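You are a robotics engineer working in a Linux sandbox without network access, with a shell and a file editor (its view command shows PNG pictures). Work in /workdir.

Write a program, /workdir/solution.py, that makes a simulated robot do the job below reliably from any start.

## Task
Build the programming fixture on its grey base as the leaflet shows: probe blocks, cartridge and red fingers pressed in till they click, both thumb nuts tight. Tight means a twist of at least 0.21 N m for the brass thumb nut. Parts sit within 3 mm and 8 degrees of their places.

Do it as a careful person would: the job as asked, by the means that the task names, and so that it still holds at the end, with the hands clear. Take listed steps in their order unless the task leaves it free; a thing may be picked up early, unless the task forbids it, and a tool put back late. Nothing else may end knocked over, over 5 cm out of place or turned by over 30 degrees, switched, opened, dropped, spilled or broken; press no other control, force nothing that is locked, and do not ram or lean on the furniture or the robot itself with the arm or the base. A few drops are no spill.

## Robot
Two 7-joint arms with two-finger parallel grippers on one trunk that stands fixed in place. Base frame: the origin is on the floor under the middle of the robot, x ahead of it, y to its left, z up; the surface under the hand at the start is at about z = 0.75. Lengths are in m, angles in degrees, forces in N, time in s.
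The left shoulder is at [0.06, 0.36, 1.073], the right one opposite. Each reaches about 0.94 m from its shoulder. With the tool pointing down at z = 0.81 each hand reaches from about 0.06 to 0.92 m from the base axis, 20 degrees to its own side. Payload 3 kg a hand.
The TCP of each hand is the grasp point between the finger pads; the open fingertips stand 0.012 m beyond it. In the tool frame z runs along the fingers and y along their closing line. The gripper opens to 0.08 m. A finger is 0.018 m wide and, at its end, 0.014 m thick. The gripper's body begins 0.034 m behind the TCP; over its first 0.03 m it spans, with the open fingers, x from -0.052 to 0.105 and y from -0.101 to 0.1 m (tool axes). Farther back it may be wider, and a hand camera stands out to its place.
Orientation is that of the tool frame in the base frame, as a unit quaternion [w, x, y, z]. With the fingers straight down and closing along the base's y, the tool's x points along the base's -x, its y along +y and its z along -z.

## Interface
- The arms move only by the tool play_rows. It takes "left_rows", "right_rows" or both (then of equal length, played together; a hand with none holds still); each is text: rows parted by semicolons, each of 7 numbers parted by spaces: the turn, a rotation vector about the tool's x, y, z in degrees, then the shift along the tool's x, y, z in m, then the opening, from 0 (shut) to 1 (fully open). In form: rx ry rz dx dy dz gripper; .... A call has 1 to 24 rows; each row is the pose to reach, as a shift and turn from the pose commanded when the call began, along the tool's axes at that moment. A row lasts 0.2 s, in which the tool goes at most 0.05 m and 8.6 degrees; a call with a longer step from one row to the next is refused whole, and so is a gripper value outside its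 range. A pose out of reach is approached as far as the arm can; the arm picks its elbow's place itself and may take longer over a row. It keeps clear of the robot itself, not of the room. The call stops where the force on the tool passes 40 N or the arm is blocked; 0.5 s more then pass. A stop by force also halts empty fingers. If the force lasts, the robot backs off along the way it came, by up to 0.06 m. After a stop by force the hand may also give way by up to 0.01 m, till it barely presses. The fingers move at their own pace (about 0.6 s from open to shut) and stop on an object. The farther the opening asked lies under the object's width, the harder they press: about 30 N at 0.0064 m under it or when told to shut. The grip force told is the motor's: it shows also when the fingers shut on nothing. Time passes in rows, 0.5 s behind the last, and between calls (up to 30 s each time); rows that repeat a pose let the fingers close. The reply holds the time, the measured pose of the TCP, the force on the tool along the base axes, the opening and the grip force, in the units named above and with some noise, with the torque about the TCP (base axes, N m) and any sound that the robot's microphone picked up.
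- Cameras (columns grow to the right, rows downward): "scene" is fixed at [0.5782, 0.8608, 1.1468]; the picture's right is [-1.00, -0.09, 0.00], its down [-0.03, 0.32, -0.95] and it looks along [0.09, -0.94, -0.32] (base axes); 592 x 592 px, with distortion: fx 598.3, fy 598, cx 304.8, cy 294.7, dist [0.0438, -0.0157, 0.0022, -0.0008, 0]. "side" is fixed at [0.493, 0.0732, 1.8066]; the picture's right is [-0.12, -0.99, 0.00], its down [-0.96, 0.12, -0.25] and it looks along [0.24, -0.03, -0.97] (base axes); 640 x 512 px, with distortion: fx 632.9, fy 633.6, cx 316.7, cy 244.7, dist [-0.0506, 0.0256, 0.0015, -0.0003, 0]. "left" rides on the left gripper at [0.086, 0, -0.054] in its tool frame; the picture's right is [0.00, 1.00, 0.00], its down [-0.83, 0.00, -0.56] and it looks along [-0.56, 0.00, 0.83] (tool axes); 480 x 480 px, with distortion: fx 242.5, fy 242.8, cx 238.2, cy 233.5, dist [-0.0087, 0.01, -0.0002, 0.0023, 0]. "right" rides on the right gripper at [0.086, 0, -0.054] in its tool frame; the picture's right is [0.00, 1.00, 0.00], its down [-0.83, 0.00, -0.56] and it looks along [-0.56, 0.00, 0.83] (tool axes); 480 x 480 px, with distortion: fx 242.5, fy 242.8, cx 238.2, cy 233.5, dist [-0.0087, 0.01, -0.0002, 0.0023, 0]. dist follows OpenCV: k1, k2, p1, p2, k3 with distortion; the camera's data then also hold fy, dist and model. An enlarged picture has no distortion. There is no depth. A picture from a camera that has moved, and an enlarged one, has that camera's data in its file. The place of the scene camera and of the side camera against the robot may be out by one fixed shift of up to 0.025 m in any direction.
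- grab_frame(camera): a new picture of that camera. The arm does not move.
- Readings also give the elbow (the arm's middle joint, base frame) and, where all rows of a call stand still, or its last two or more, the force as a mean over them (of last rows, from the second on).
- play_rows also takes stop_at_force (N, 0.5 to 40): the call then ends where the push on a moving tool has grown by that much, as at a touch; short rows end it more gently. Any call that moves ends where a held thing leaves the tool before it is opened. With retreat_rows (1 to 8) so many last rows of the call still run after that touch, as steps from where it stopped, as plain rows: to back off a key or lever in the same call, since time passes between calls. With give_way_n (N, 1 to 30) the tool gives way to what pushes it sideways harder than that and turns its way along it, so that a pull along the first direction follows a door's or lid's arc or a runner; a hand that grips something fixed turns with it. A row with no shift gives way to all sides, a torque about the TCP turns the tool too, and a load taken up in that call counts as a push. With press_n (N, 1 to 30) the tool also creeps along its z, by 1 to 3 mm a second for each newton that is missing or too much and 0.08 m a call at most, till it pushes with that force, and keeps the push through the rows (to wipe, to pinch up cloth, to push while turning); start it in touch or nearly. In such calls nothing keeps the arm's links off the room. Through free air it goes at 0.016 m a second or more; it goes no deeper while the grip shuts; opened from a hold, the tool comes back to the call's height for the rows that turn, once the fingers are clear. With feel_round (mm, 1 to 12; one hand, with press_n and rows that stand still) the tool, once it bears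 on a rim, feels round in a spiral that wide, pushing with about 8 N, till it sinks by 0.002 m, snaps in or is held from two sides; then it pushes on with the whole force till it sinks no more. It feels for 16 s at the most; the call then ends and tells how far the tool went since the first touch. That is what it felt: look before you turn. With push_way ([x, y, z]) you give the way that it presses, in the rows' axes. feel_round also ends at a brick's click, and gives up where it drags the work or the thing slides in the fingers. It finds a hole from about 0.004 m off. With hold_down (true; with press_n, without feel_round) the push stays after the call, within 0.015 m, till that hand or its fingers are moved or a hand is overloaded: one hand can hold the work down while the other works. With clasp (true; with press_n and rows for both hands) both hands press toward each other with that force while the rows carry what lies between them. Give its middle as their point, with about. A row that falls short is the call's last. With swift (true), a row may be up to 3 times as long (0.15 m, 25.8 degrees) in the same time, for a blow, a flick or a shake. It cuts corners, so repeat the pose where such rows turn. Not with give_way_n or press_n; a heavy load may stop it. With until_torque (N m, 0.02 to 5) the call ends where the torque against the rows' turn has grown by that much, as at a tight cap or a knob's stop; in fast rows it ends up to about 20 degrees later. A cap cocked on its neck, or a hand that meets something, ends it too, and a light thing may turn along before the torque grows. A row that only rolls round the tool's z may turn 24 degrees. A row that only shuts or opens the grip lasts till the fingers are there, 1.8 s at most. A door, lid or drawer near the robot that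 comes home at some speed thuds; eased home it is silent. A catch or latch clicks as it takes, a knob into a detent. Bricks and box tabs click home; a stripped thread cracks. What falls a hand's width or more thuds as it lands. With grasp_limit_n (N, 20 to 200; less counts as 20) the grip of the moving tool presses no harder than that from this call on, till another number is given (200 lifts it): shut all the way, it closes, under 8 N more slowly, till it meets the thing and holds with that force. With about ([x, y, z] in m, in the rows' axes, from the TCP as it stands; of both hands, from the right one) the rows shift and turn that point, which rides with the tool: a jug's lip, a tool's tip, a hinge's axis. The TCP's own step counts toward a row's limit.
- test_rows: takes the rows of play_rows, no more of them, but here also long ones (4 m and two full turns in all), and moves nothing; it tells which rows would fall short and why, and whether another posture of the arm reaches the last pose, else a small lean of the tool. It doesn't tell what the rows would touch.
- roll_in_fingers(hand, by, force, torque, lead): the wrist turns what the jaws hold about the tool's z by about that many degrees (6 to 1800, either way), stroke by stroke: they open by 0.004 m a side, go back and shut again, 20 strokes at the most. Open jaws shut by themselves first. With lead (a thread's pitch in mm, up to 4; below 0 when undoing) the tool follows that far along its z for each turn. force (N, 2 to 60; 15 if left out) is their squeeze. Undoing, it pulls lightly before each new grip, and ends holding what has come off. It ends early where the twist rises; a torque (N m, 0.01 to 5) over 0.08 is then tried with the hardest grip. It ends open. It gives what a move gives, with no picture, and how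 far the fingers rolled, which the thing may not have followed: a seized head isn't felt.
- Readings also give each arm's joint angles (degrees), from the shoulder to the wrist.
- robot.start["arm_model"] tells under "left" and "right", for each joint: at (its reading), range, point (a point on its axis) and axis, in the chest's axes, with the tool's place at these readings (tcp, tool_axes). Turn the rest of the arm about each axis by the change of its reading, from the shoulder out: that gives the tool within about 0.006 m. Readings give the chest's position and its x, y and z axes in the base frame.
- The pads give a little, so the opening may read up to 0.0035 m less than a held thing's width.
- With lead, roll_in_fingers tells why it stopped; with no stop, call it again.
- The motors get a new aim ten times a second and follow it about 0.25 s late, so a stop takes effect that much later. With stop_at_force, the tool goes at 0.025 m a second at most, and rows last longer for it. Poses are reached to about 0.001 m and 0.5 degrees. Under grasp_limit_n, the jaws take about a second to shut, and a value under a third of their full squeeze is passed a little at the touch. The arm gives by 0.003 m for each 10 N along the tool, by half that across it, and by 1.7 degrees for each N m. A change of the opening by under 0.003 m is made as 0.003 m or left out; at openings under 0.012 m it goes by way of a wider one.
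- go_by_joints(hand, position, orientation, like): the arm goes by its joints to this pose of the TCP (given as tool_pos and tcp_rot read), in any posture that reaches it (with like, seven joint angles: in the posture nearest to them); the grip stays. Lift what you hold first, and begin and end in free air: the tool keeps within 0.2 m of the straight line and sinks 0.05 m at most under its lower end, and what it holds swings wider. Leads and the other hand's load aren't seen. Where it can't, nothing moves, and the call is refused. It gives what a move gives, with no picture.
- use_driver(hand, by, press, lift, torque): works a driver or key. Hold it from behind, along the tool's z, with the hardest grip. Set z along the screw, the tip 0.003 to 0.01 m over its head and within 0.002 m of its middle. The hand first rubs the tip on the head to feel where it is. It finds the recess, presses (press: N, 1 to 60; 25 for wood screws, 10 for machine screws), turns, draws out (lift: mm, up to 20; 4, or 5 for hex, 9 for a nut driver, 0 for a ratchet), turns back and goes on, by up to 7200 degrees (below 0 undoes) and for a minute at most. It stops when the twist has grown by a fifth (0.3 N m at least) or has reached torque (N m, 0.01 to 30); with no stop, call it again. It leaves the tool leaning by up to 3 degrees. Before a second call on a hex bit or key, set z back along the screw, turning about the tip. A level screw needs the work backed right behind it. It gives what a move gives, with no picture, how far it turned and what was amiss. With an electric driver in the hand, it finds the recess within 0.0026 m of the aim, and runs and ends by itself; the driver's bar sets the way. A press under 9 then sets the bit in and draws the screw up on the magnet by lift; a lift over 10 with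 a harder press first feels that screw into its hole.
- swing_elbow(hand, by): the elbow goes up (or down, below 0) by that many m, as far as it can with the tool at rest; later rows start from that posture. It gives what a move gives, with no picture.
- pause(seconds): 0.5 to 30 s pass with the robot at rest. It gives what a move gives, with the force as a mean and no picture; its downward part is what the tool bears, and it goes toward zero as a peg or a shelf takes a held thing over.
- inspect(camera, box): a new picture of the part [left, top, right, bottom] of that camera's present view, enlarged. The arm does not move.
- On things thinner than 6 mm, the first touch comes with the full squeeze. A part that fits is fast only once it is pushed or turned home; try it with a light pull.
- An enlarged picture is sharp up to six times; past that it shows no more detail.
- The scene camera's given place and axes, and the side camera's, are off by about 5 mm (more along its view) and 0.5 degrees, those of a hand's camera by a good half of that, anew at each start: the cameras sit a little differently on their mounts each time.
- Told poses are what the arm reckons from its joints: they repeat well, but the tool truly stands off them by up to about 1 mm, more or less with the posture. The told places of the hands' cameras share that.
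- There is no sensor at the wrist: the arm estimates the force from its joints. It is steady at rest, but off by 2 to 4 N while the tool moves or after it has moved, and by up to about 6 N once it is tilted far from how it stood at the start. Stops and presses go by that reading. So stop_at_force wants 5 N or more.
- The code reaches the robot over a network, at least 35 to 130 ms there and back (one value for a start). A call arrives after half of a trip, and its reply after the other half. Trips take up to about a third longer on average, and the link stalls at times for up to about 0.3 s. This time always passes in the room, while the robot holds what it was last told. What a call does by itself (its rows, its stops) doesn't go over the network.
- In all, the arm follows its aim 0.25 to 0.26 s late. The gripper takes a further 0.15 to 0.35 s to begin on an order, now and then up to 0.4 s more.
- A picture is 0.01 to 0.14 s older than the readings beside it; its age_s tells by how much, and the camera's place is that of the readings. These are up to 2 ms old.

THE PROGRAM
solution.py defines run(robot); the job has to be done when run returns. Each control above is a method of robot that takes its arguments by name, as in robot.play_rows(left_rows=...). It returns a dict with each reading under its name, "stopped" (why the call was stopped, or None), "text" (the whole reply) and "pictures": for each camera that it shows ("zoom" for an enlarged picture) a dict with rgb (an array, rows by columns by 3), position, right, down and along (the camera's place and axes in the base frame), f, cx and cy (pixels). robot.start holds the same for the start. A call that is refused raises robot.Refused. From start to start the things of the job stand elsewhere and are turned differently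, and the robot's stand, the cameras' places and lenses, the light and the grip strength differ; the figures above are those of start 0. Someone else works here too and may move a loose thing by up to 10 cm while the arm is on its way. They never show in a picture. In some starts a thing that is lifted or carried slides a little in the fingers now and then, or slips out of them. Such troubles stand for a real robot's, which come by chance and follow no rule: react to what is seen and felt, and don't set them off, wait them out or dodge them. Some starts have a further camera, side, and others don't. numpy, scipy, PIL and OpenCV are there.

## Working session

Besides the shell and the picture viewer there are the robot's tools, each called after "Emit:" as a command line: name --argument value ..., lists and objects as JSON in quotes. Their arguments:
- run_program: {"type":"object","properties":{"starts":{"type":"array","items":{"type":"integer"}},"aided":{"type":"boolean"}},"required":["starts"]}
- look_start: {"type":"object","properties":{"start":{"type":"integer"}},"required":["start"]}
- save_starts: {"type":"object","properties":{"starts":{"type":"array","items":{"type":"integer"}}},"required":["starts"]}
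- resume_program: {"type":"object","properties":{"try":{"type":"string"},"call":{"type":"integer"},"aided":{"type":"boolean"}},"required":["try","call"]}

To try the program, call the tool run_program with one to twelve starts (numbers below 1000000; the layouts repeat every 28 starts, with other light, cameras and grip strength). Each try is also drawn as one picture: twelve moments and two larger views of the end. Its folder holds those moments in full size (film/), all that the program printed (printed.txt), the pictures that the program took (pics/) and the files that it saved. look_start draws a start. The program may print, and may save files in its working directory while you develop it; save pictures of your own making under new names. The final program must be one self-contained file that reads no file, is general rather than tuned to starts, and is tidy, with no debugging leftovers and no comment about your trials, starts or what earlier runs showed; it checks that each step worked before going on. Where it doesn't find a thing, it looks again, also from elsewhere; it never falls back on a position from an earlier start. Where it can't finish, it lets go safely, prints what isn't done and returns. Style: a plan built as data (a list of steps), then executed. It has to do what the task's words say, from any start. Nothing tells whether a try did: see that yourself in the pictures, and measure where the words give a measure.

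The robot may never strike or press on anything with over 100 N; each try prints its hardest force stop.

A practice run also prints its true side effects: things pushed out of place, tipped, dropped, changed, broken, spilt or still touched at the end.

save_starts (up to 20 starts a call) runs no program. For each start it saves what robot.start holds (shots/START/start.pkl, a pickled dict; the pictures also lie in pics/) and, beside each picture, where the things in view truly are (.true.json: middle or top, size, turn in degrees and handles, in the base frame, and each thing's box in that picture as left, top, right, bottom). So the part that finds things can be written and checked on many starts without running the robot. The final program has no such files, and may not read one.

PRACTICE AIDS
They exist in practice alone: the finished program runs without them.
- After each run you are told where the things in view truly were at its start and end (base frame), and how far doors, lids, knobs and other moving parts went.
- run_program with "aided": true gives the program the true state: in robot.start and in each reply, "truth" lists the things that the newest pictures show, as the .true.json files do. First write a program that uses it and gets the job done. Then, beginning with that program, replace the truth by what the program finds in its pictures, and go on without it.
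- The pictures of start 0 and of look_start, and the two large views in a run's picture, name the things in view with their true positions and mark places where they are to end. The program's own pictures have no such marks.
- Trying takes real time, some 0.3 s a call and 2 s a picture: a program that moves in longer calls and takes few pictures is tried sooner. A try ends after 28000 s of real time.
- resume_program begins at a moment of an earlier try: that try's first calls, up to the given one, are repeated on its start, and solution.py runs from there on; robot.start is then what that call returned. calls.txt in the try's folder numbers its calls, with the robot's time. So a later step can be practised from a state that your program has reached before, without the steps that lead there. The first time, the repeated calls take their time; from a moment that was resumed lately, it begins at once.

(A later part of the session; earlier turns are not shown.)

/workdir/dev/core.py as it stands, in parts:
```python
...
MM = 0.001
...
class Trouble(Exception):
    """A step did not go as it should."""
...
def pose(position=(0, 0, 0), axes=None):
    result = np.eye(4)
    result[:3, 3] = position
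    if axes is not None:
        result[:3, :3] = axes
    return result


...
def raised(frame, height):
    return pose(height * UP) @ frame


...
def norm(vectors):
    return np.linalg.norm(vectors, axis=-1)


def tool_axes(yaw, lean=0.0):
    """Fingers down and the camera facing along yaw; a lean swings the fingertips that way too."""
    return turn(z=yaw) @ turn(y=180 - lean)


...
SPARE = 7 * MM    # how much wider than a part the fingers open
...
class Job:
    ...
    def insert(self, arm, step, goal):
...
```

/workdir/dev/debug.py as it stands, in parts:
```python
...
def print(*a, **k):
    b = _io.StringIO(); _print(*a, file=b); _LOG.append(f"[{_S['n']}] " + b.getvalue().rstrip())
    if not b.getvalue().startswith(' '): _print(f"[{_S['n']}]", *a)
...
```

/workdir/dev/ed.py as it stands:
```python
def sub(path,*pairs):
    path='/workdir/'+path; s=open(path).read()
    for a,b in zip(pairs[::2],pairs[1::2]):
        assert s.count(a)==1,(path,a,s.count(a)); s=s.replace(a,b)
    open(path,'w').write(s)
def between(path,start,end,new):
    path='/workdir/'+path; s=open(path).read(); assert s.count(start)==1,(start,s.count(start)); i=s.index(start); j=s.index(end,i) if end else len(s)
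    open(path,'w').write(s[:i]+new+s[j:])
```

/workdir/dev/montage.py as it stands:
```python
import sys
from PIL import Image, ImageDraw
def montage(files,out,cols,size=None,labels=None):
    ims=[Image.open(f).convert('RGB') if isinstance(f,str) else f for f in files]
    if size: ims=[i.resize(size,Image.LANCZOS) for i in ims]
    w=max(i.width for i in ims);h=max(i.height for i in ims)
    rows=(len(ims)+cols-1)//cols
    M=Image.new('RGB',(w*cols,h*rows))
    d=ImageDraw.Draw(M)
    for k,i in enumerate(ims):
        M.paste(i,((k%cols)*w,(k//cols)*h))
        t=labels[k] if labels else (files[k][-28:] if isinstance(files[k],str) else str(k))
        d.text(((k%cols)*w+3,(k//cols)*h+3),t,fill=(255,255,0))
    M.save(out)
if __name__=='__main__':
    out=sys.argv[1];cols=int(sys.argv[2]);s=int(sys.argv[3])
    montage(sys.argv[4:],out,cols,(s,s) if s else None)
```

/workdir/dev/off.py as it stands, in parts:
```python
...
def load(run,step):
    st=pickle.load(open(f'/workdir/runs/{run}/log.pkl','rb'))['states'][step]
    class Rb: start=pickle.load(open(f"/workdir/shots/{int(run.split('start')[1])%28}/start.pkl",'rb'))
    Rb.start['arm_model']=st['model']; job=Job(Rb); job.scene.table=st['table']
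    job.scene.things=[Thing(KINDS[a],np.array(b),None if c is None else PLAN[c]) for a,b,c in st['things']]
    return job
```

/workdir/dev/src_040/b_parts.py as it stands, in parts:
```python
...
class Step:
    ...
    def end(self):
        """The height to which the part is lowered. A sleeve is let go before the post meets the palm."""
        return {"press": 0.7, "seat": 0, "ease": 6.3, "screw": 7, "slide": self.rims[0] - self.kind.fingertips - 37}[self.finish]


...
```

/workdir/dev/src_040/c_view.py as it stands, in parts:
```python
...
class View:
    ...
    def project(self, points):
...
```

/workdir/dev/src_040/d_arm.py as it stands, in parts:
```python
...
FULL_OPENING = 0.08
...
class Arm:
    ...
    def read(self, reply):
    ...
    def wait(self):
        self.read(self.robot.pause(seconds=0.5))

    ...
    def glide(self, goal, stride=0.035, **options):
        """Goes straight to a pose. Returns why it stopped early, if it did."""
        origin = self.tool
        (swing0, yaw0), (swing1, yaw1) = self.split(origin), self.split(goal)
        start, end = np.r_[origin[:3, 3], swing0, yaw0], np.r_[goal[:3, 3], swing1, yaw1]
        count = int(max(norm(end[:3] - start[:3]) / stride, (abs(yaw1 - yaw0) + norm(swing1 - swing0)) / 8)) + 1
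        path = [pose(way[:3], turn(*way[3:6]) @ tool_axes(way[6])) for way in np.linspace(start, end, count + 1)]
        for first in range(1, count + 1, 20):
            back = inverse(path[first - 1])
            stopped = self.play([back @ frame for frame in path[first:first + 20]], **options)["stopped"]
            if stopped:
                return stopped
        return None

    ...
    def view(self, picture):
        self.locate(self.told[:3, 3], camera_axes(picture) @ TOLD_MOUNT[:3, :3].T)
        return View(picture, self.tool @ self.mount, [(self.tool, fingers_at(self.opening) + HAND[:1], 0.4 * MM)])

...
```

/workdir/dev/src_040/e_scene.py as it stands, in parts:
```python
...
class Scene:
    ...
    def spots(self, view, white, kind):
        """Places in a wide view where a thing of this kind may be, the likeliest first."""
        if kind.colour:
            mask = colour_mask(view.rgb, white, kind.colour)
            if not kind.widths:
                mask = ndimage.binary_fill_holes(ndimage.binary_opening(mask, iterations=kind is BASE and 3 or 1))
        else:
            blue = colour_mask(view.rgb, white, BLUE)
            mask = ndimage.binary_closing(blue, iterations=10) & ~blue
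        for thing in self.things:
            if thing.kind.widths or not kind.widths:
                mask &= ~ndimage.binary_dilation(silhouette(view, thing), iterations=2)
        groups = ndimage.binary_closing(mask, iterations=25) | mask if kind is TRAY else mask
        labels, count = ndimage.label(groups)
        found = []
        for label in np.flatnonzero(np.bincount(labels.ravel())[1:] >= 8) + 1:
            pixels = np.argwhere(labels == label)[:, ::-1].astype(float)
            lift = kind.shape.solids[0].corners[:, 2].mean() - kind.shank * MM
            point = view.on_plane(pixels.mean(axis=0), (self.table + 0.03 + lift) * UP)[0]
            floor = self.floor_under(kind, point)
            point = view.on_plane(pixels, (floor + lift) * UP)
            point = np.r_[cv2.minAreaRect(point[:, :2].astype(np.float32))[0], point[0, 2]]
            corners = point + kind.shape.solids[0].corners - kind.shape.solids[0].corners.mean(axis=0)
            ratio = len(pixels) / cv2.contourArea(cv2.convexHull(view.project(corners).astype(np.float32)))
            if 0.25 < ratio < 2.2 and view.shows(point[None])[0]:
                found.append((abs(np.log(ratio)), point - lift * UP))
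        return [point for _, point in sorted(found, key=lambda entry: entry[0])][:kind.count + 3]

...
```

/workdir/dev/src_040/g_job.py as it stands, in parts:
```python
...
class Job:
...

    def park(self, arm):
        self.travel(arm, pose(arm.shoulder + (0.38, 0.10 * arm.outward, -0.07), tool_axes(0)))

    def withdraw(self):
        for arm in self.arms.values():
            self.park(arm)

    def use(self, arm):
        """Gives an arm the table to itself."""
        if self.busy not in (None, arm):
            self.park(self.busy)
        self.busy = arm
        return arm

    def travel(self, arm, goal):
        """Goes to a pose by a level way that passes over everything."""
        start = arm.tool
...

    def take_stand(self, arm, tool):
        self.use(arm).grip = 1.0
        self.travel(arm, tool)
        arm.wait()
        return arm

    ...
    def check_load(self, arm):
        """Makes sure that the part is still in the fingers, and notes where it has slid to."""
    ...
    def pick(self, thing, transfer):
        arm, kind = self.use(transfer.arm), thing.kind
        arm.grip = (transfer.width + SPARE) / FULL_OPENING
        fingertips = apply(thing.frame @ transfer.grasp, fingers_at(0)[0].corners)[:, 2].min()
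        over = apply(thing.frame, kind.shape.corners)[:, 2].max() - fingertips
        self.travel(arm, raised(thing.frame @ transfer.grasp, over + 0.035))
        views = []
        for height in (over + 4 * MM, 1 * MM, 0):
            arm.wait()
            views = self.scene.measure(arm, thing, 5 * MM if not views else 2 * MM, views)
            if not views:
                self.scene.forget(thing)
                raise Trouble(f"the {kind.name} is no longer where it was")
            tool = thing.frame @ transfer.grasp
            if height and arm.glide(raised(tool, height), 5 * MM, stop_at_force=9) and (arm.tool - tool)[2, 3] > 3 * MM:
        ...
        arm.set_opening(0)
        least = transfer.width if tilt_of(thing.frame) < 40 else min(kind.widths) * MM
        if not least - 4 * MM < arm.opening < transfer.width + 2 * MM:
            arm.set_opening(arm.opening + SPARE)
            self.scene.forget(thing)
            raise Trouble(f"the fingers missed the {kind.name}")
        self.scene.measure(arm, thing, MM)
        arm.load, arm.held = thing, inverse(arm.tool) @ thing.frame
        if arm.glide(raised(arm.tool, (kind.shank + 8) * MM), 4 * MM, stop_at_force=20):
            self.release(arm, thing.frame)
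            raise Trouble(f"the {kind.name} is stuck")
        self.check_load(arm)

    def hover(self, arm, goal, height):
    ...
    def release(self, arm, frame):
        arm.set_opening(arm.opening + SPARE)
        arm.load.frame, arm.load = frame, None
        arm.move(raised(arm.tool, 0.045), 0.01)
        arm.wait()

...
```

```bash
cd /workdir; cat dev/debug.py | head -70; python3 - <<'E'
import pickle,numpy as np
f=open('runs/043_start40/log.pkl','rb')
L=[]
try:
    while True: L.append(pickle.load(f))
except Exception as e: print(type(e))
print(len(L)); 
x=L[0] if len(L)>1 else L[0][0]
print(type(L[0]), str(x)[:600])
E
```

```text
# ======== debug hooks (development only)
import pickle as _pk, time as _time, traceback as _tb, sys as _sys, io as _io
np.set_printoptions(precision=2, suppress=True, linewidth=170)
_LOG = []; _FITS = []; _S = dict(n=0, truth=None, clock=0, job=None); _STATES = {}
_print = print
def print(*a, **k):
    b = _io.StringIO(); _print(*a, file=b); _LOG.append(f"[{_S['n']}] " + b.getvalue().rstrip())
    if not b.getvalue().startswith(' '): _print(f"[{_S['n']}]", *a)
def _log(*a): print(' ', *a)
def _pp(T): return f"{T[:3,3]*1e3} r{rotvec(T[:3,:3])}"
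class _Robot:
    def __init__(s, r): s.r = r; s.start = r.start; s.Refused = r.Refused
    def __getattr__(s, name):
        def call(**kw):
            _S['n'] += 1
            rep = getattr(s.r, name)(**kw)
            if rep.get('truth'): _S['truth'] = rep['truth']
            if 'clock' in rep:
                _S['clock'] = rep['clock']
                side = kw.get('hand') or ('left' if 'left_rows' in kw else 'right' if 'right_rows' in kw else _S['job'].busy.side if _S['job'] and _S['job'].busy and ('heard' in rep['text']) else None)
                if side:
                    extra = [l for l in rep['text'].split('\n') if not l.startswith(('left_', 'right_', 'chest', 'clock')) and 'joints allow' not in l]
                    opts = {k: (np.round(v, 2).tolist() if isinstance(v, list) else v) for k, v in kw.items() if not k.endswith('_rows')}
                    _log('  call', name[:4], side[0], len(kw.get(side + '_rows', '').split(';')), opts or '', 't', rep['clock'], np.array(rep[side + '_tool_pos']) * 1e3, 'F', rep[side + '_force'], *(['Tz', rep[side + '_ft_torque'][2]] if 'until_torque' in kw else []), 'o', rep[side + '_opening'], rep[side + '_grasp_force'], 'j4', rep[side + '_joint angles'][3], 'j7', rep[side + '_joint angles'][6], 'STOP' if rep['stopped'] else '', [l[:110] for l in extra if 'as much as was asked' not in l] or '')
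            return rep
        return call
_fit = fit
def fit(views, shape, guess, freedom, prior=None, pivot=None, **kw):
    T, q = _fit(views, shape, guess, freedom, prior, pivot, **kw)
    name = next((k.name for k in KINDS if k.shape is shape), '?'); who = _sys._getframe(1).f_code.co_name
    ref = guess if prior is None else prior; ax = np.eye(3) if pivot is None else pivot[:3, :3]
    m = apply(T, shape.middle); tr = ''; lift = 0.004 * T[:3, 2] * (name == 'probe block')
    th = _S['truth']; th = th.get('things') if isinstance(th, dict) else th
    c = [t for t in th or [] if name in t['name'] or name == 'red finger' and 'red' in t['name']]
    if c:
        t = min(c, key=lambda t: norm(m - t['centre'])); tr = f"true-err {(m + lift - t['centre'])*1e3} tilt {t['tilt']}"
    _log(f' fit#{len(_FITS)}', who, name, len(views), f'q={q:.2f}', m * 1e3, f'yaw {yaw_of(T):.2f} tilt {tilt_of(T):.1f}', 'd', ax.T @ (m - apply(ref, shape.middle)) * 1e3, ax.T @ rotvec(T[:3, :3] @ ref[:3, :3].T), tr)
    v = views[-1]; p, n = v.edges(shape, T)
    _FITS.append(dict(call=v.call, calls=[w.call for w in views], who=who, name=name, q=q, T=T, guess=guess, prior=prior, pivot=None if pivot is None else pivot.copy(), freedom=freedom, px=v.project(apply(T, p)).astype(np.float32), truth=c))
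    return T, q
_VIEWS = {}
_view = Arm.view
def _v(self, picture):
    v = _view(self, picture); v.call = _S['n']
    _VIEWS[v.call] = dict(camera=v.camera, tool=self.tool.copy(), opening=self.opening, joints=self.joints, side=self.side, things=[(t.kind.name, t.frame) for t in _S['job'].scene.things], truth=_S['truth'])
    return v
Arm.view = _v
_solve = solve_arm
def solve_arm(a, s, t):
    r = _solve(a, s, t); _log('calib', len(s), r and (_pp(inverse(TOLD_MOUNT) @ r[0]), r[1], _pp(r[2]))); return r
def _wrap(name, after=None):
    f = getattr(Job, name)
    def g(self, *a, **k):
        _S['job'] = self
        if name == 'carry_out':
            _log('=== step', PLAN.index(a[0]), a[0].kind.name, 'clock', _S['clock'], 'real', round(_time.time() - _T0))
            _STATES[PLAN.index(a[0])] = dict(call=_S['n'], model=self.robot.start['arm_model'], table=self.scene.table, busy=self.busy.side, things=[(KINDS.index(t.kind), t.frame.tolist(), PLAN.index(t.step) if t.step else None) for t in self.scene.things], arms={s: (x.mount.tolist(), x.anchor.tolist(), x.joint_errors.tolist()) for s, x in self.arms.items()})
        r = f(self, *a, **k)
        if after: after(self, r)
        return r
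    setattr(Job, name, g)
def _routed(self, r):
    for t in r[1:2]:
        e = t.goal @ t.grasp
        _log('route', r[0].middle * 1e3, t.arm.side, f'tilt {tilt_of(r[0].frame):.0f} final {r[2]} goal {t.goal[:3,3]*1e3} {tilt_of(t.goal):.0f} cost {t.cost:.1f} width {t.width} lean {np.degrees(np.arcsin(-e[2,0])):.0f} yaw {yaw_of(r[0].frame@t.grasp):.0f} -> {yaw_of(e):.0f} slack {t.arm.slack(e)*1e3:.0f} at', t.grasp[:3, 3] * 1e3)
_wrap('route', _routed); _wrap('carry_out'); _wrap('prepare', lambda s, r: _log('missing', [k.name for k in s.scene.missing()]))
_T0 = _time.time(); _run = run
_RESUME = None
<class 'EOFError'>
1Traceback (most recent call last):
  File "<stdin>", line 8, in <module>
KeyError: 0
```

```bash
cd /workdir; python3 - <<'E'
import pickle,numpy as np,glob
np.set_printoptions(precision=0,suppress=True,linewidth=150)
D=pickle.load(open('runs/043_start40/log.pkl','rb')); print(D.keys())
V=D['views'] if 'views' in D else None
last=None
for c,v in V.items():
    if v['side']=='right' and c<2500:
        j=v['joints']
        if last is None or abs(j-last)[[0,2,4]].max()>25: print(c,j,v['tool'][:3,3]*1e3); last=j
for r in sorted(glob.glob('runs/040_start*')):
    D=pickle.load(open(r+'/log.pkl','rb'))
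    for s in ('right','left'):
        J=np.array([v['joints'] for v in D['views'].values() if v['side']==s]); print(r[-7:],s[0],J.min(0),J.max(0))
E
```

```text
dict_keys(['fits', 'views', 'states'])
5 [13. 24.  6. 95. -1. 66. 18.] [ 680. -160. 1000.]
18 [  9.  49.  26.  80. -29.  39. -65.] [753.  18. 904.]
33 [ -13.   63.   52.   70.  -19.   52. -135.] [785. -43. 919.]
37 [ 47.  53. -13.  68. -23.  51.  84.] [727.  77. 902.]
43 [ 53.  37. -39. 112. -63. -24. -18.] [664. -30. 922.]
46 [  2.  48.  29.  92. -50.  20. -88.] [736.  12. 884.]
49 [ 16.  56.  20.  65. -21.  50. -21.] [768.  30. 888.]
206 [ -9.  45.  15.  94.   1.  41. -86.] [ 747. -287.  814.]
272 [ 17.  64.  15.  58.  -3.  54. -66.] [770.   6. 818.]
612 [ 44.  63. -26.  57.  -0.  55.  73.] [787.  -0. 874.]
637 [ 23.  59.   7.  48.  -6.  73. -62.] [770. -10. 920.]
1546 [ 36.   6. -27. 131.   3.  39.   6.] [ 598. -282.  959.]
1653 [ 56.  49. -42.  84.  36.  61.  52.] [710. -63. 899.]
1881 [ 163.  -66. -122.   90.  -74.   45.   34.] [709.  -4. 837.]
1898 [ 132.  -54. -124.  128.  -98.   33.   60.] [ 574. -198.  777.]
1914 [ 124.  -47. -103.  126.  -57.   57.   37.] [ 570. -200.  900.]
2130 [ 164.  -72. -121.   77.  -62.  114.    1.] [ 607. -217.  809.]
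2147 [ 134.  -79. -116.   90. -117.   38.   64.] [ 822. -298.  813.]
2158 [ 148.  -81. -108.   64.  -76.   74.   27.] [ 833. -298.  840.]
start28 r [ -15.   24.  -31.   48. -124.   -4. -152.] [ 50.  71.  54. 126.  20.  73.  85.]
start28 l [ -38.   28.  -14.   53. -134.   -0. -133.] [ 44.  70.  54. 116.   1.  71.  89.]
start29 r [ -28.   25.  -37.   48.  -61.  -23. -143.] [ 52.  74.  51. 113.   2.  75. 101.]
start29 l [ -26.   27.  -10.   53. -136.   -1. -131.] [ 41.  69.  56. 120.  -1.  71.  91.]
start30 r [ -12.   24.  -35.   47.  -62.  -22. -149.] [ 50.  70.  51. 129.  17.  72.  83.]
start30 l [ -29.   27.  -10.   52. -135.   -1. -131.] [ 41.  71.  57. 124.  -2.  74. 102.]
start31 r [ -18.   24.  -38.   47.  -61.  -23. -136.] [ 53.  73.  49. 125.   2.  75. 105.]
start31 l [-134.  -73.  -11.   51. -134.   -2. -131.] [ 42.  74. 144. 114.  67.  79.  89.]
start32 r [ -13.   25.  -40.   47.  -60.  -25. -148.] [ 55.  70.  50. 115.  10.  73.  83.]
start32 l [ -27.   27.  -10.   52. -134.   -1. -131.] [ 40.  72.  57. 126.  -2.  74. 102.]
start33 r [ -14.   24.  -16.   48. -120.   -3. -148.] [ 44.  69.  53. 124.   6.  73.  85.]
start33 l [-158.  -77.  -11.   51. -137.   -1. -131.] [ 41.  78. 142. 117.  71.  78.  89.]
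start34 r [-120.  -36.  -10.   46. -125.  -11. -133.] [ 44.  78. 128. 130.  30. 103. 116.]
start34 l [ -28.   13.  -22.   48. -135.   -1. -130.] [ 42.  76.  58. 125.  23.  72. 108.]
start35 r [ -21.    7.  -38.   47.  -61.  -24. -143.] [ 53.  70.  50. 133.  16.  74.  82.]
start35 l [ -36.   28.  -16.   45. -134.   -2. -133.] [ 45.  78.  54. 116.   2.  71.  87.]
start36 r [ -12.   24.  -38.   48.  -61.  -23. -148.] [ 53.  70.  49. 130.  12.  73.  83.]
start36 l [ -24.   26.  -48.   45.  -55.  -30. -134.] [ 58.  78.  53. 122.   3.  72.  88.]
start37 r [ -15.   24.  -46.   48.  -64.  -28. -147.] [ 59.  73.  54. 118.  -1.  74.  98.]
start37 l [-135.  -72.  -11.   50. -137.   -0. -131.] [ 41.  72. 146. 120.  66.  79.  89.]
```

```bash
cd /workdir; cat dev/ed.py; python3 - <<'E'
import sys; sys.path.insert(0,'dev')
from ed import *
import inspect
print(inspect.signature(sub))
E
python3 dev/tl.py 043_start47 100 1200 block | cut -c1-220 | head -70
```

```text
def sub(path,*pairs):
    path='/workdir/'+path; s=open(path).read()
    for a,b in zip(pairs[::2],pairs[1::2]):
        assert s.count(a)==1,(path,a,s.count(a)); s=s.replace(a,b)
    open(path,'w').write(s)
def between(path,start,end,new):
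    path='/workdir/'+path; s=open(path).read(); assert s.count(start)==1,(start,s.count(start)); i=s.index(start); j=s.index(end,i) if end else len(s)
    open(path,'w').write(s[:i]+new+s[j:])
(path, *pairs)

 R128 [660 -172 758] left tilt 0 True goal [770 71 780] 0 cost 3 lean 8 yaw -75 -> -90  
=== step 0 probe block  <missing []> 143:h(660,-173,770)t0 146:<left arm stopped: stopped in row 8 (left hand> <probe block slipped out of fingers> 149:*(766,72,795)t21 
 R154 [724 -141 758] right tilt 0 True goal [770 71 780] 0 cost 51 lean 32 yaw 9 -> 0  171:<DROP probe block [ 722. -142. 777.]> 
 R174 [720 -143 758] right tilt 0 True goal [770 71 780] 0 cost 51 lean 32 yaw 6 -> 0  <probe block is stuck> 191:h(725,-142,770)t0 196:h(773,72,818)t5 221:<right arm stopped: stopped in row 7 (right ha> 225:<probe block
 R239 [704 -145 761] right tilt 90 False goal [592 -142 761] 90 cost 30 lean 0 yaw 11 -> 20  255:h(700,-146,770)t90 260:h(597,-141,775)t89 265:h(597,-142,761)t89 
 R276 [600 -140 761] right tilt 90 False goal [715 -40 780] 0 cost 4 lean 42 yaw 21 -> 20  290:h(596,-142,769)t90 295:h(715,-40,797)t180 303:h(715,-40,792)t179 
 R306 [715 -40 788] right tilt 0 True goal [770 71 780] 0 cost 51 lean 32 yaw 20 -> 0  314:<probe block is no longer where it was> 323:<no hand can bring probe block to its place> 332:<no hand can bring probe block to it
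 R340 [715 -39 795] right tilt 0 True goal [770 71 780] 0 cost 51 lean 32 yaw 20 -> 0  
=== step 1 probe block  <probe block is no longer where it was> 354:<no hand can bring probe block to its place> 363:<no hand can bring probe block to its place> 
 R371 [715 -39 795] right tilt 0 True goal [770 7 780] 0 cost 5 lean 12 yaw -70 -> 90  391:h(715,-40,800)t180 397:h(770,8,802)t180 404:h(770,9,792)t179 499:h(716,-41,804)t180 
 R509 [715 -39 795] right tilt 0 True goal [770 7 780] 0 cost 5 lean 12 yaw -70 -> 90  <probe block does not go down into its place> 
 R656 [715 -39 795] right tilt 0 True goal [770 7 780] 0 cost 5 lean 12 yaw -70 -> 90  <probe block does not go down into its place> 
 R807 [715 -39 795] right tilt 0 True goal [770 7 780] 0 cost 5 lean 12 yaw -70 -> 90  <probe block does not go down into its place> 
 R941 [715 -39 795] right tilt 0 True goal [770 7 780] 0 cost 5 lean 12 yaw -70 -> 90  <probe block does not go down into its place> 
 R1080 [715 -39 795] right tilt 0 True goal [770 7 780] 0 cost 5 lean 12 yaw -70 -> 90  <probe block does not go down into its place> 
```

```bash
cd /workdir; python3 - <<'E'
import sys; sys.path.insert(0,'dev')
from ed import *
sub('src/d_arm.py',
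'''        if stopped:
            raise Trouble(f"the {self.side} arm stopped: {stopped}")
''','''        if stopped or norm((goal - self.tool)[:3, 3]) > 0.012:
            raise Trouble(f"the {self.side} arm stopped: {stopped or 'out of reach'}")

    @property
    def wound_up(self):
        """Whether the shoulder has swung far round, as it may when the hand passes close to the trunk."""
        return abs(self.joints[0]) > 85

    def unwind(self, position):
        self.read(self.robot.go_by_joints(hand=self.side, position=position.tolist(), orientation=[0, 0, 1, 0],
                                          like=[10 * self.outward, 20, 0, 100, 0, 60, 0]))
''')
between('src/g_job.py','    def park(self, arm):','    def withdraw','''    def park(self, arm):
        aside = arm.shoulder + (0.6, 0.17 * arm.outward, -0.07)
        if arm.wound_up:
            self.travel(arm, pose(aside + (-0.1, -0.03, 0.04), tool_axes(0)))
            arm.unwind(aside)
        self.travel(arm, pose(aside, tool_axes(0)))

''')
sub('src/g_job.py','''        self.busy = arm
        return arm
''','''        self.busy = arm
        if arm.wound_up:
            self.park(arm)
        return arm
''',
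'''    def take_stand(self, arm, tool):
        self.use(arm).grip = 1.0
        self.travel(arm, tool)
        arm.wait()
''','''    def take_stand(self, arm, tool, opening=FULL_OPENING):
        arm.grip = opening / FULL_OPENING
        self.travel(self.use(arm), tool)
        if arm.wound_up:
            self.travel(self.use(arm), tool)
        arm.wait()
''',
'''        arm, kind = self.use(transfer.arm), thing.kind
        arm.grip = (transfer.width + SPARE) / FULL_OPENING
''','''        arm, kind = transfer.arm, thing.kind
''',
'''        self.travel(arm, raised(thing.frame @ transfer.grasp, over + 0.035))
''','''        self.take_stand(arm, raised(thing.frame @ transfer.grasp, over + 0.035), transfer.width + SPARE)
''',
'''        if arm.glide(raised(arm.tool, (kind.shank + 8) * MM), 4 * MM, stop_at_force=20):
            self.release(arm, thing.frame)
            raise Trouble(f"the {kind.name} is stuck")
        self.check_load(arm)
''','''        stopped = arm.glide(raised(arm.tool, (kind.shank + 8) * MM), 4 * MM, stop_at_force=20)
        self.check_load(arm)
        if stopped:
            self.release(arm, thing.frame)
            raise Trouble(f"the {kind.name} is stuck")
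''')
sub('src/e_scene.py','''            ratio = len(pixels) / cv2.contourArea(cv2.convexHull(view.project(corners).astype(np.float32)))
''','''            ratio = len(pixels) / max(cv2.contourArea(cv2.convexHull(view.project(corners).astype(np.float32))), 1)
''')
sub('src/b_parts.py','''        return {"press": 0.7, "seat": 0, "ease": 6.3, "screw": 7, "slide": self.rims[0] - self.kind.fingertips - 37}[self.finish]
''','''        slide = max(self.rims[0] - self.kind.fingertips - 37, 2)
        return {"press": 0.7, "seat": 0, "ease": 6.3, "screw": 7, "slide": slide}[self.finish]
''')
E
cat src/c_view.py; cat dev/show.py; grep -E "fit#" runs/043_start47/log.txt | awk '{c=substr($1,2)+0} c>=225&&c<=332' | cut -c1-110
```

```text
# ---------------------------------------------------------------- pictures

class View:
    """A hand camera's picture, with the camera's pose and the bodies that may hide things in it."""

    def __init__(self, picture, camera, blockers=()):
        self.rgb = np.asarray(picture["rgb"], np.float32)
        self.camera, self.blockers = camera, list(blockers)
        self.focal = np.array([picture["f"], picture.get("fy", picture["f"])])
        self.centre = np.array([picture["cx"], picture["cy"]])
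        self.distortion = np.array(picture.get("dist", np.zeros(5)), float)
        self.size = np.array(self.rgb.shape[1::-1])
        self.tones = cv2.GaussianBlur(np.sqrt(self.rgb + 12) * 16, (0, 0), 1.0)

    def project(self, points):
        local = apply(inverse(self.camera), points)
        x, y = np.moveaxis(local[..., :2] / local[..., 2:].clip(min=0.005), -1, 0).clip(-3, 3)
        k1, k2, p1, p2, k3 = self.distortion
        r2 = x * x + y * y
        gain = 1 + r2 * (k1 + r2 * (k2 + r2 * k3))
        return self.centre + self.focal * np.stack([x * gain + 2 * p1 * x * y + p2 * (r2 + 2 * x * x),
                                                    y * gain + 2 * p2 * x * y + p1 * (r2 + 2 * y * y)], -1)

    def rays(self, pixels):
        flat = cv2.undistortPoints(((np.reshape(pixels, (-1, 1, 2)) - self.centre) / self.focal),
                                   np.eye(3), self.distortion)[:, 0]
        return np.c_[flat, np.ones(len(flat))] @ self.camera[:3, :3].T

    def on_plane(self, pixels, point, normal=UP):
        rays, eye = self.rays(pixels), self.camera[:3, 3]
        return eye + rays * ((point - eye) @ normal / (rays @ normal))[:, None]

    def scale(self, point):
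        """Pixels for each metre at a point."""
        return self.focal[0] / max(apply(inverse(self.camera), point)[2], 0.02)

    def shows(self, points):
        pixels = self.project(points)
        shown = ((pixels > 4) & (pixels < self.size - 5)).all(axis=1)
        for frame, solids, grow in self.blockers:
            back = inverse(frame)
            eye, local = apply(back, self.camera[:3, 3]), apply(back, points)
            nearer = local + (eye - local) * (5 * MM / norm(eye - local))[:, None]
            for solid in solids:
                shown &= ~solid.hides(eye, local, grow) & ~solid.hides(eye, nearer, 0.8 * MM)
        return shown

    def edges(self, shape, frame):
        """Points (in the shape's frame) on its visible edges, and their normals in the picture."""
        eye = apply(inverse(frame), self.camera[:3, 3])
        loops = [(outline, None) for outline, facing in zip(shape.outlines, shape.facings)
                 if (eye - outline[0]) @ facing > 0.1 * norm(eye - outline[0])]
        for solid in shape.solids:
            pixels = self.project(apply(frame, solid.corners)).astype(np.float32)
            loops.append((solid.corners[cv2.convexHull(pixels, returnPoints=False)[:, 0]], solid))
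        found = []
        for loop, owner in loops:
            pixels = self.project(apply(frame, loop))
            steps = np.roll(pixels, -1, axis=0) - pixels
            counts = np.diff(np.round(np.cumsum(np.r_[0, norm(steps)]) / 4)).astype(int)
            points, index = subdivide(loop, np.roll(loop, -1, axis=0), counts)
            normals = steps[index, ::-1] * [1, -1] / norm(steps[index])[:, None]
            seen = np.ones(len(points), bool)
            for solid in shape.solids:
                if solid is not owner:
                    seen &= ~solid.hides(eye, points, -0.05 * MM)
            found.append(np.c_[points, normals][seen])
        found = np.vstack(found)
        found = found[self.shows(apply(frame, found[:, :3]))]
        return found[:, :3], found[:, 3:]

    def nearest_edges(self, pixels, normals, reach):
        """How far along each normal the picture has an edge; NaN where it has none."""
        offsets = np.arange(-reach - 2, reach + 3)
        line = pixels[:, None] + offsets[None, :, None] * normals[:, None]
        sideways = (normals[:, ::-1] * [1, -1])[:, None]
        profile = sum(sample(self.tones, line + shift * sideways) for shift in (-1.5, 0, 1.5)) / 3
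        slope = norm(profile[:, 2:] - profile[:, :-2]) / 2
        before, here, after = slope[:, :-2], slope[:, 1:-1], slope[:, 2:]
        peaks = (here >= before) & (here > after) & (here > 1.6)
        merit = peaks * np.sqrt(here.clip(max=25)) * np.exp(-(offsets[2:-2] / reach) ** 2)
        best = np.arange(len(pixels)), merit.argmax(axis=1)
        bend = (2 * here - before - after)[best].clip(min=1e-6)
        return np.where(peaks.any(axis=1), best[1] - reach + (after - before)[best] / (2 * bend), np.nan)

    def grain(self, blur):
        """The direction of the edges at half size, as the cosine and sine of twice their angle."""
        small = cv2.pyrDown(self.tones)
        gx, gy = cv2.Sobel(small, -1, 1, 0) / 8, cv2.Sobel(small, -1, 0, 1) / 8
        xx, yy, xy = (gx * gx).sum(-1), (gy * gy).sum(-1), (gx * gy).sum(-1)
        return cv2.GaussianBlur(np.dstack([xx - yy, 2 * xy]) / (xx + yy + 25)[..., None], (0, 0), blur)


def sample(image, pixels):
    pixels = np.asarray(pixels, np.float32)
    return cv2.remap(image, pixels[..., 0], pixels[..., 1], cv2.INTER_LINEAR, borderMode=cv2.BORDER_REPLICATE)


def apart(shape, frame, other):
    """How far a shape's corners in one pose are, at most, from those in another."""
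    return norm(apply(frame, shape.corners) - apply(other, shape.corners)).max()


def triangulate(views, points):
    """The place nearest to the lines of sight through the points, drawn a little toward the points."""
    rays = [point - view.camera[:3, 3] for view, point in zip(views, points)]
    pulls = [1.002 * np.eye(3) - np.outer(ray, ray) / (ray @ ray) for ray in rays]
    return np.linalg.solve(sum(pulls), sum(pull @ point for pull, point in zip(pulls, points)))


def match(view, shape, guesses, radius, normal=UP):
    """The guess that matches the picture best once it is slid, within a radius, over a plane."""
    reach = int(np.clip(radius * view.scale(apply(guesses[0], shape.middle)) / 2, 2, 110))
    grain = np.pad(view.grain(0.8), ((reach, reach), (reach, reach), (0, 0)))
    best, best_score = guesses[0], -1.0
    for guess in guesses:
        points, normals = view.edges(shape, guess)
        if len(points) < 12:
            continue
        every = len(points) // 150 + 1
        cells = np.round(view.project(apply(guess, points[::every])) / 2).astype(int)
        scores = np.zeros((2 * reach + 1, 2 * reach + 1), np.float32)
        for (u, v), (a, b) in zip(cells, normals[::every].astype(np.float32)):
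            window = grain[v:v + 2 * reach + 1, u:u + 2 * reach + 1]
            scores += window[..., 0] * (a * a - b * b) + window[..., 1] * (2 * a * b)
        if scores.max() / len(cells) > best_score:
            best_score = scores.max() / len(cells)
            shift = 2 * (np.array(np.unravel_index(scores.argmax(), scores.shape))[::-1] - reach)
            anchor = apply(guess, points.mean(axis=0))
            best = pose(view.on_plane(view.project(anchor) + shift, anchor, normal)[0] - anchor) @ guess
    return best


def fit(views, shape, guess, freedom, prior=None, pivot=None, reaches=(9, 6, 4, 3, 3)):
    """Fits a shape's edges to pictures. Returns its pose and the share of its edges that agree.

    The freedom tells how far (three turns in degrees, three shifts in mm) the pose may be from
    the prior one, about and along the axes of the pivot.
    """
    prior = guess if prior is None else prior
    pivot = pose(apply(prior, shape.middle)) if pivot is None else pivot
    rest = inverse(pivot) @ prior

    def posed(change):
        return pivot @ pose(change[3:] * MM, turn(*change[:3])) @ rest

    start = inverse(pivot) @ guess @ inverse(rest)
    change, share = np.r_[rotvec(start[:3, :3]), start[:3, 3] / MM], 0.0
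    stiffness = np.diag(1 / np.square(freedom))
    tolerance = np.clip(0.2 * MM * views[-1].scale(pivot[:3, 3]), 1.5, 2.2)
    for reach in reaches:
        frames = [posed(change + 0.01 * axis) for axis in np.eye(7, 6, -1)]
        slopes, gaps = [np.zeros((0, 6))], [np.zeros(0)]
        for view in views:
            points, normals = view.edges(shape, frames[0])
            if len(points):
                pixels = view.project(np.array([apply(frame, points) for frame in frames]))
                slopes.append(((pixels[1:] - pixels[0]) * normals).sum(axis=2).T / 0.01)
                gaps.append(view.nearest_edges(pixels[0], normals, reach))
        slopes, gaps = np.vstack(slopes), np.concatenate(gaps)
        seen = np.isfinite(gaps)
        if seen.sum() < 12:
            return posed(change), 0.0
        slopes, gaps, step = slopes[seen], gaps[seen], np.zeros(6)
        for _ in range(6):
            weighted = slopes.T / (1 + ((gaps - slopes @ step) / (reach / 4)) ** 2) ** 2 / 4
            step = np.linalg.solve(weighted @ slopes + stiffness, weighted @ gaps - stiffness @ change)
        change, share = change + step, (abs(gaps - slopes @ step) < tolerance).sum() / len(seen)
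    return posed(change), share


"""show.py RUN SIZE item...  (item: fit number, or cN for the picture of call N)"""
import sys; sys.path.insert(0,'/workdir/dev')
from montage import montage
from rl import *
os.path.exists('/workdir/dev/m.png') and os.remove('/workdir/dev/m.png')
R=Run(sys.argv[1]);F=R.fits;ims=[];lab=[];S=int(sys.argv[2])
for a in sys.argv[3:]:
    f=None if a[0]=='c' else F[int(a)];c=int(a[1:]) if f is None else f['call']
    c=min(R.views,key=lambda k:abs(k-c-0.1));im=R.rgb(c)
    if f:
        for u in f['px']: im[int(round(u[1])):int(round(u[1]))+(2 if S<450 else 1),int(round(u[0])):int(round(u[0]))+(2 if S<450 else 1)]=(255,0,255)
    ims.append(Image.fromarray(im));lab.append(a if f is None else f"{a} c{c} {f['who']} {f['name']} {f['q']:.2f}")
montage(ims,'/workdir/dev/m.png',min(len(ims),1600//S),(S,S),lab)
[234]    fit#63 identify probe block 1 q=0.44 [ 704.65 -144.64  758.58] yaw -92.38 tilt 0.0 d [ 0.24  0.   -0.
[234]    fit#64 identify probe block 1 q=1.00 [ 704.68 -144.4   762.01] yaw 33.83 tilt 90.0 d [0.27 0.23 0.43]
[238]    fit#65 verify probe block 2 q=1.00 [ 704.23 -145.34  761.39] yaw 35.43 tilt 89.8 d [-0.04  0.03  0.01
[239]    fit#66 verify probe block 2 q=1.00 [ 704.18 -145.3   761.43] yaw 28.16 tilt 89.8 d [-0.05  0.04  0.04
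[243]    fit#67 measure probe block 1 q=0.93 [ 704.34 -145.19  761.43] yaw 27.62 tilt 89.8 d [-0.11  0.06 -0. 
[246]    fit#68 measure probe block 1 q=0.97 [ 704.55 -145.17  761.44] yaw 27.14 tilt 89.8 d [0.21 0.02 0.  ] 
[246]    fit#69 measure probe block 2 q=0.94 [ 704.22 -145.21  761.63] yaw 28.13 tilt 89.8 d [ 0.26  0.07 -0.3
[249]    fit#70 measure probe block 1 q=0.94 [ 704.37 -145.01  761.63] yaw 27.90 tilt 89.8 d [-0.18  0.13  0. 
[249]    fit#71 measure probe block 3 q=0.90 [ 704.04 -145.17  761.82] yaw 29.72 tilt 89.8 d [ 0.17  0.03 -0.1
[253]    fit#72 measure probe block 1 q=0.96 [ 704.   -144.9   761.82] yaw 28.79 tilt 89.8 d [ 0.01  0.08 -0. 
[255]    fit#73 check_load probe block 1 q=0.96 [ 704.3  -144.9   770.72] yaw 30.73 tilt 89.8 d [-0.  0. -0.] 
[255]    fit#74 check_load probe block 1 q=0.98 [ 704.18 -145.04  770.92] yaw -74.87 tilt 93.0 d [ 0.14 -0.11 
[260]    fit#75 check_load probe block 1 q=0.97 [ 601.05 -139.3   775.06] yaw -61.15 tilt 90.3 d [-0.  0. -0.]
[260]    fit#76 check_load probe block 1 q=0.99 [ 600.89 -139.51  775.29] yaw -72.09 tilt 92.8 d [ 0.23 -0.14 
[265]    fit#77 check_load probe block 1 q=0.96 [ 600.37 -140.1   761.67] yaw -56.01 tilt 90.3 d [ 0.  0. -0.]
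[265]    fit#78 check_load probe block 1 q=0.97 [ 600.29 -140.3   761.89] yaw -70.87 tilt 93.4 d [ 0.15 -0.16 
[272]    fit#79 identify probe block 1 q=0.57 [ 600.87 -140.59  758.58] yaw -69.27 tilt 0.0 d [-0.11 -0.4   0.
[272]    fit#80 identify probe block 1 q=0.97 [ 601.08 -140.11  760.47] yaw -57.90 tilt 91.0 d [ 0.39  0.21 -1
[275]    fit#81 verify probe block 2 q=0.94 [ 600.73 -140.33  761.39] yaw -17.28 tilt 90.2 d [-0.04 -0.1   0.2
[276]    fit#82 verify probe block 2 q=0.95 [ 600.74 -140.33  761.39] yaw 2.26 tilt 90.1 d [ 0.01  0.01 -0.  ]
[279]    fit#83 measure probe block 1 q=0.97 [ 600.5  -140.31  761.39] yaw 2.32 tilt 90.1 d [ 0.02 -0.11 -0.  
[282]    fit#84 measure probe block 1 q=0.97 [ 600.59 -140.25  761.39] yaw 2.39 tilt 90.1 d [-0.08 -0.01 -0.  
[282]    fit#85 measure probe block 2 q=0.97 [ 600.58 -140.26  761.3 ] yaw 1.19 tilt 90.1 d [ 0.05  0.02 -0.3 
[285]    fit#86 measure probe block 1 q=0.94 [ 600.49 -140.32  761.3 ] yaw 1.16 tilt 90.1 d [-0.09 -0.06  0.  
[285]    fit#87 measure probe block 3 q=0.95 [ 600.51 -140.3   761.29] yaw 4.63 tilt 90.1 d [-0.04 -0.01  0.14
[288]    fit#88 measure probe block 1 q=0.92 [ 600.61 -140.43  761.29] yaw 4.45 tilt 90.1 d [-0.13 -0.02 -0.  
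[290]    fit#89 check_load probe block 1 q=0.88 [ 600.4  -140.63  769.49] yaw 1.11 tilt 90.1 d [-0. -0. -0.] [
[290]    fit#90 check_load probe block 1 q=0.75 [ 599.86 -140.83  769.77] yaw -65.49 tilt 93.8 d [0.59 0.   0.
[290]    fit#91 check_load probe block 1 q=0.83 [ 600.35 -140.64  769.98] yaw 76.19 tilt 89.7 d [-3.82 -0.07  
[295]    fit#92 check_load probe block 1 q=0.81 [715.11 -40.06 801.53] yaw 110.04 tilt 0.2 d [-0.   -0.    0.0
[295]    fit#93 check_load probe block 1 q=0.87 [714.68 -40.19 801.55] yaw 110.11 tilt 0.6 d [ 0.31  0.02 -0.3
[303]    fit#94 check_load probe block 1 q=0.17 [714.76 -40.14 787.39] yaw 110.18 tilt 0.3 d [ 0. -0. -0.] [ 0
[303]    fit#95 check_load probe block 1 q=0.18 [715.72 -39.99 787.56] yaw 110.18 tilt 0.8 d [-0.82 -0.19  0.5
[303]    fit#96 check_load probe block 1 q=0.48 [717.11 -35.6  796.15] yaw 110.90 tilt 41.3 d [ 0.76 -0.14 -0.
[311]    fit#97 measure probe block 1 q=0.47 [714.68 -40.01 788.58] yaw 109.70 tilt 0.0 d [-0.14  0.04  0.  ] 
[314]    fit#98 measure probe block 1 q=0.16 [722.73 -37.57 788.58] yaw 109.56 tilt 0.0 d [ 0.19 -0.31  0.  ] 
[314]    fit#99 measure probe block 2 q=0.19 [710.55 -41.93 791.05] yaw 107.27 tilt 0.0 d [ 0.58  0.13 -0.51] 
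[319]    fit#100 identify probe block 1 q=0.45 [720.77 -38.38 788.58] yaw -70.15 tilt 0.0 d [ 0.05 -0.04  0.  
[319]    fit#101 identify probe block 1 q=0.86 [720.55 -38.09 794.09] yaw 101.76 tilt 71.3 d [-0.33 -0.18  1.1
[322]    fit#102 verify probe block 2 q=0.66 [729.92 -30.54 774.61] yaw 107.63 tilt 80.2 d [-0.91  0.67 -1.13]
[323]    fit#103 verify probe block 2 q=0.67 [728.69 -31.04 774.86] yaw 11.46 tilt 90.0 d [-1.22 -0.5   0.25] 
[328]    fit#104 identify probe block 1 q=0.74 [767.45  72.13 788.58] yaw -90.05 tilt 0.0 d [-0.05  0.16  0.  
[328]    fit#105 identify probe block 1 q=1.00 [766.1   72.8  791.39] yaw 89.84 tilt 17.5 d [-0.3   0.07  0.6 
[331]    fit#106 verify probe block 2 q=0.91 [766.87  72.35 789.84] yaw 90.22 tilt 15.5 d [ 0.12 -0.14 -0.36] 
[332]    fit#107 verify probe block 2 q=0.91 [766.87  72.41 789.95] yaw 90.23 tilt 16.2 d [-0.    0.06  0.12] 
```

```bash
cd /workdir; python3 dev/show.py 043_start47 390 c132 c135 64 c239 c246 c276 97 107
```

```text
(no output)
```

View /workdir/dev/m.png

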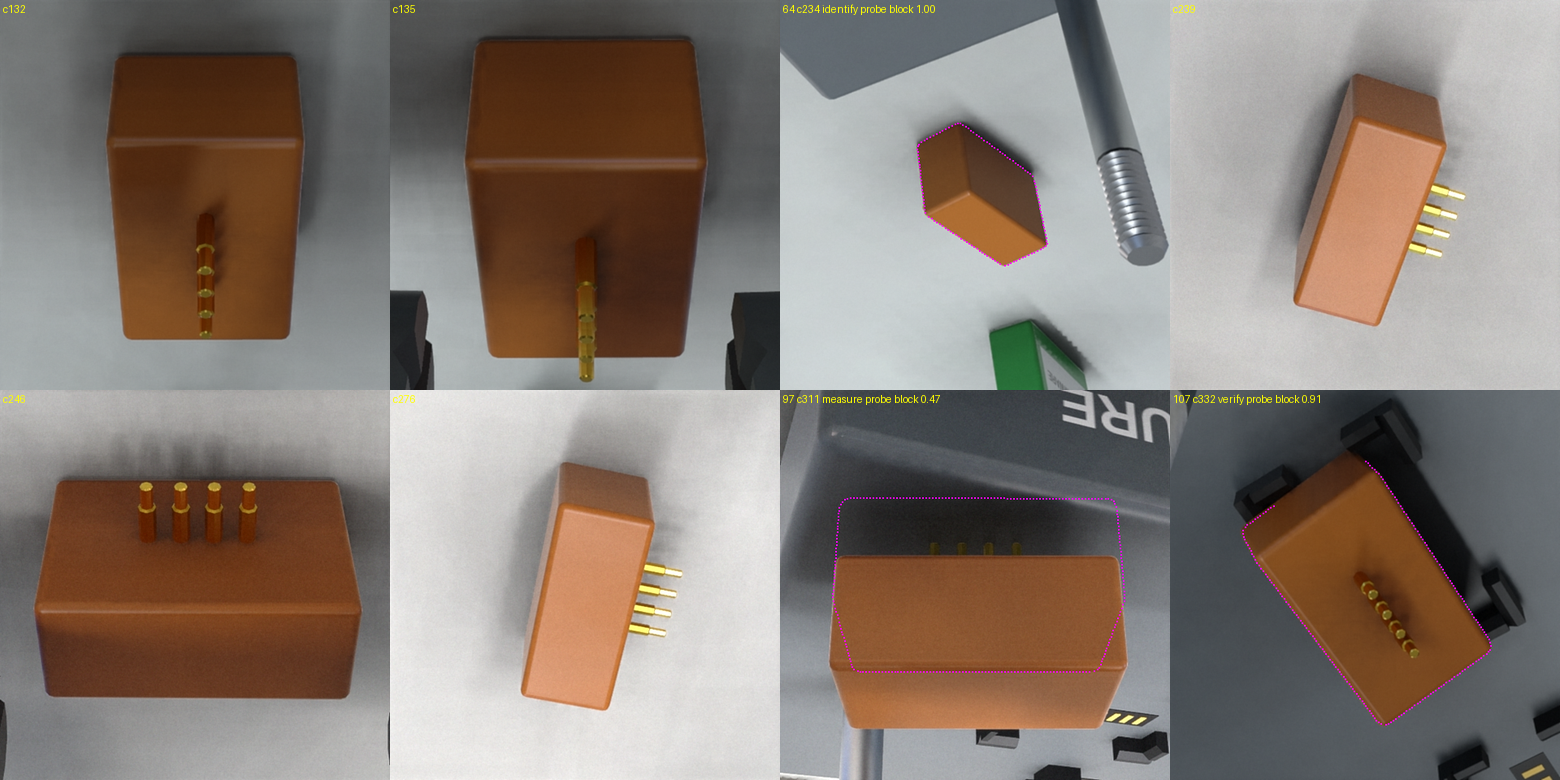

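```bash
cd /workdir; for s in 38 39 40 41 42 43 44 45 46 47; do grep -H "DROP cartridge" runs/043_start$s/log.txt; done; for s in $(grep -l "DROP cartridge" runs/043_start*/log.txt | cut -d/ -f2); do c=$(grep "DROP cartridge" runs/$s/log.txt | tr -d '[]' | cut -d' ' -f1); python3 dev/tl.py $s $((c-5)) $((c+200)) cartridge | cut -c1-200 | grep -v "white" | head -6; done; cat dev/rl.py; python3 dev/show.py 040_start29 390 $(grep -E "fit#.*cartridge" runs/040_start29/log.txt | awk '{print "c" substr($1,2)+0}' | uniq | head -8)
```

```text
runs/043_start39/log.txt:[264] DROP cartridge [ 621. -242.  857.]
runs/043_start41/log.txt:[246] DROP cartridge [ 609. -295.  806.]
runs/043_start43/log.txt:[253] DROP cartridge [636. -56. 824.]
runs/043_start45/log.txt:[225] DROP cartridge [654. -55. 827.]
runs/043_start46/log.txt:[208] DROP cartridge [ 755. -343.  787.]
264:<DROP cartridge [ 621. -242. 857.]> 265:<cartridge slipped out of fingers> <left arm stopped: forced> 
 R275 [624 -243 765] left tilt 0 True goal [818 39 780] 0 cost 1 lean 16 yaw -40 -> -0  
 R312 [854 322 761] left tilt 0 True goal [770 121 780] 0 cost 0 lean 8 yaw -0 -> -20  
 R342 [881 423 761] left tilt 0 True goal [770 121 780] 0 cost 1 lean 16 yaw 1 -> -20  
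 R387 [844 289 762] left tilt 90 False goal [593 -122 759] 90 cost 55 lean 18 yaw 43 -> -25  
 R429 [600 -120 759] right tilt 90 False goal [715 -40 780] 0 cost 4 lean 42 yaw 20 -> 20  
246:<DROP cartridge [ 609. -295. 806.]> 247:<cartridge slipped out of fingers> <right arm stopped: forced> 
 R255 [609 -295 764] right tilt 0 False goal [640 39 749] 0 cost 0 lean 0 yaw -36 -> 0  
 R289 [640 39 764] left tilt 0 True goal [818 39 779] 0 cost 1 lean 12 yaw 0 -> 0  
 R326 [832 350 760] left tilt 0 True goal [770 121 779] 0 cost 0 lean 4 yaw -0 -> -20  
 R363 [829 454 760] left tilt 0 True goal [770 -42 779] 0 cost 0 lean 12 yaw 9 -> -30  
 R411 [636 370 768] left tilt 0 True goal [770 39 793] 0 cost 4 lean 0 yaw -88 -> -90  
253:<DROP cartridge [636. -56. 824.]> 254:<cartridge slipped out of fingers> <right arm stopped: forced> 
 R262 [634 -66 764] left tilt 0 True goal [817 40 779] 0 cost 1 lean 12 yaw -12 -> -0  
 R292 [835 320 760] left tilt 0 True goal [769 122 779] 0 cost 0 lean 4 yaw 0 -> -20  
 R366 [829 424 760] left tilt 0 True goal [769 -41 779] 0 cost 0 lean 12 yaw 1 -> -30  
 R405 [638 336 768] left tilt 0 True goal [769 40 793] 0 cost 4 lean 0 yaw -87 -> -90  
=== step 5 nest plate  
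225:<DROP cartridge [654. -55. 827.]> 226:<cartridge slipped out of fingers> <right arm stopped: forced> 229:*(658,-87,765)t0 
 R234 [658 -86 765] left tilt 0 True goal [818 40 780] 0 cost 1 lean 12 yaw -7 -> -0  251:h(658,-87,773)t0 256:h(817,39,813)t0 266:h(818,40,796)t0 
 R272 [835 357 761] left tilt 0 True goal [770 122 780] 0 cost 0 lean 4 yaw 0 -> -20  
 R303 [785 448 761] left tilt 0 True goal [769 -41 780] 0 cost 0 lean 12 yaw 10 -> -30  
 R349 [651 285 769] left tilt 0 True goal [770 40 794] 0 cost 4 lean 0 yaw -61 -> -90  
=== step 5 nest plate  
208:<DROP cartridge [ 755. -343. 787.]> 
 R211 [755 -342 764] right tilt 0 False goal [640 39 750] 0 cost 0 lean 0 yaw -18 -> 0  <cartridge is stuck> 
 R245 [640 39 765] left tilt 0 True goal [818 40 780] 0 cost 1 lean 12 yaw 0 -> 0  
 R279 [812 388 761] left tilt 0 True goal [770 122 780] 0 cost 0 lean -4 yaw 1 -> -20  
 R325 [822 284 761] left tilt 0 True goal [770 -41 780] 0 cost 0 lean 12 yaw -9 -> -30  
 R367 [626 291 769] left tilt 0 True goal [770 40 794] 0 cost 4 lean 0 yaw -84 -> -90  
"""Run loader: R=Run('010_start0'); R.picture(call), R.view(call)"""
import sys,pickle,glob,json,os; sys.path.insert(0,'/workdir/dev')
import numpy as np
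from PIL import Image
class Run:
    def __init__(s,name):
        s.dir='/workdir/runs/'+name; s.log=pickle.load(open(s.dir+'/log.pkl','rb')); s.fits=s.log['fits']; s.views=s.log['views']
        files=sorted([f for f in glob.glob(s.dir+'/pics/*.png') if not os.path.basename(f).startswith('000_')],key=lambda f:int(os.path.basename(f).split('_')[0]))
        calls=sorted(s.views)
        if len(files)<len(calls): print('pictures missing',len(files),len(calls)); s.files=dict(zip(calls,files))
        else: s.files=dict(zip(calls,files[len(files)-len(calls):]))
    def rgb(s,c): return np.array(Image.open(s.files[c]).convert('RGB'))
    def picture(s,c):
        p=json.load(open(s.files[c][:-4]+'.json')); p['rgb']=s.rgb(c)
        if 'f' not in p: p['f']=p['fx']
        return p
    def view(s,c):
        import core
        v=s.views[c]
        return core.View(s.picture(c),v['camera'],[(v['tool'],core.fingers_at(v['opening'])+core.HAND[:1],0.4e-3)])
    def full(s,c,name,near=None):
        """view with all other things as blockers"""
        import core
        v=s.view(c);K={k.name:k for k in core.KINDS};T=s.views[c]['things']
        own=[f for n,f in T if n==name];own=min(own,key=lambda f:np.linalg.norm(f[:3,3]-near[:3,3])) if near is not None and own else own[0] if own else near
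        v.blockers+=[(f,K[n].shape.bulk,-0.7e-3) for n,f in T if f is not own and np.linalg.norm(f[:3,3]-own[:3,3])<0.16]
        return v
```

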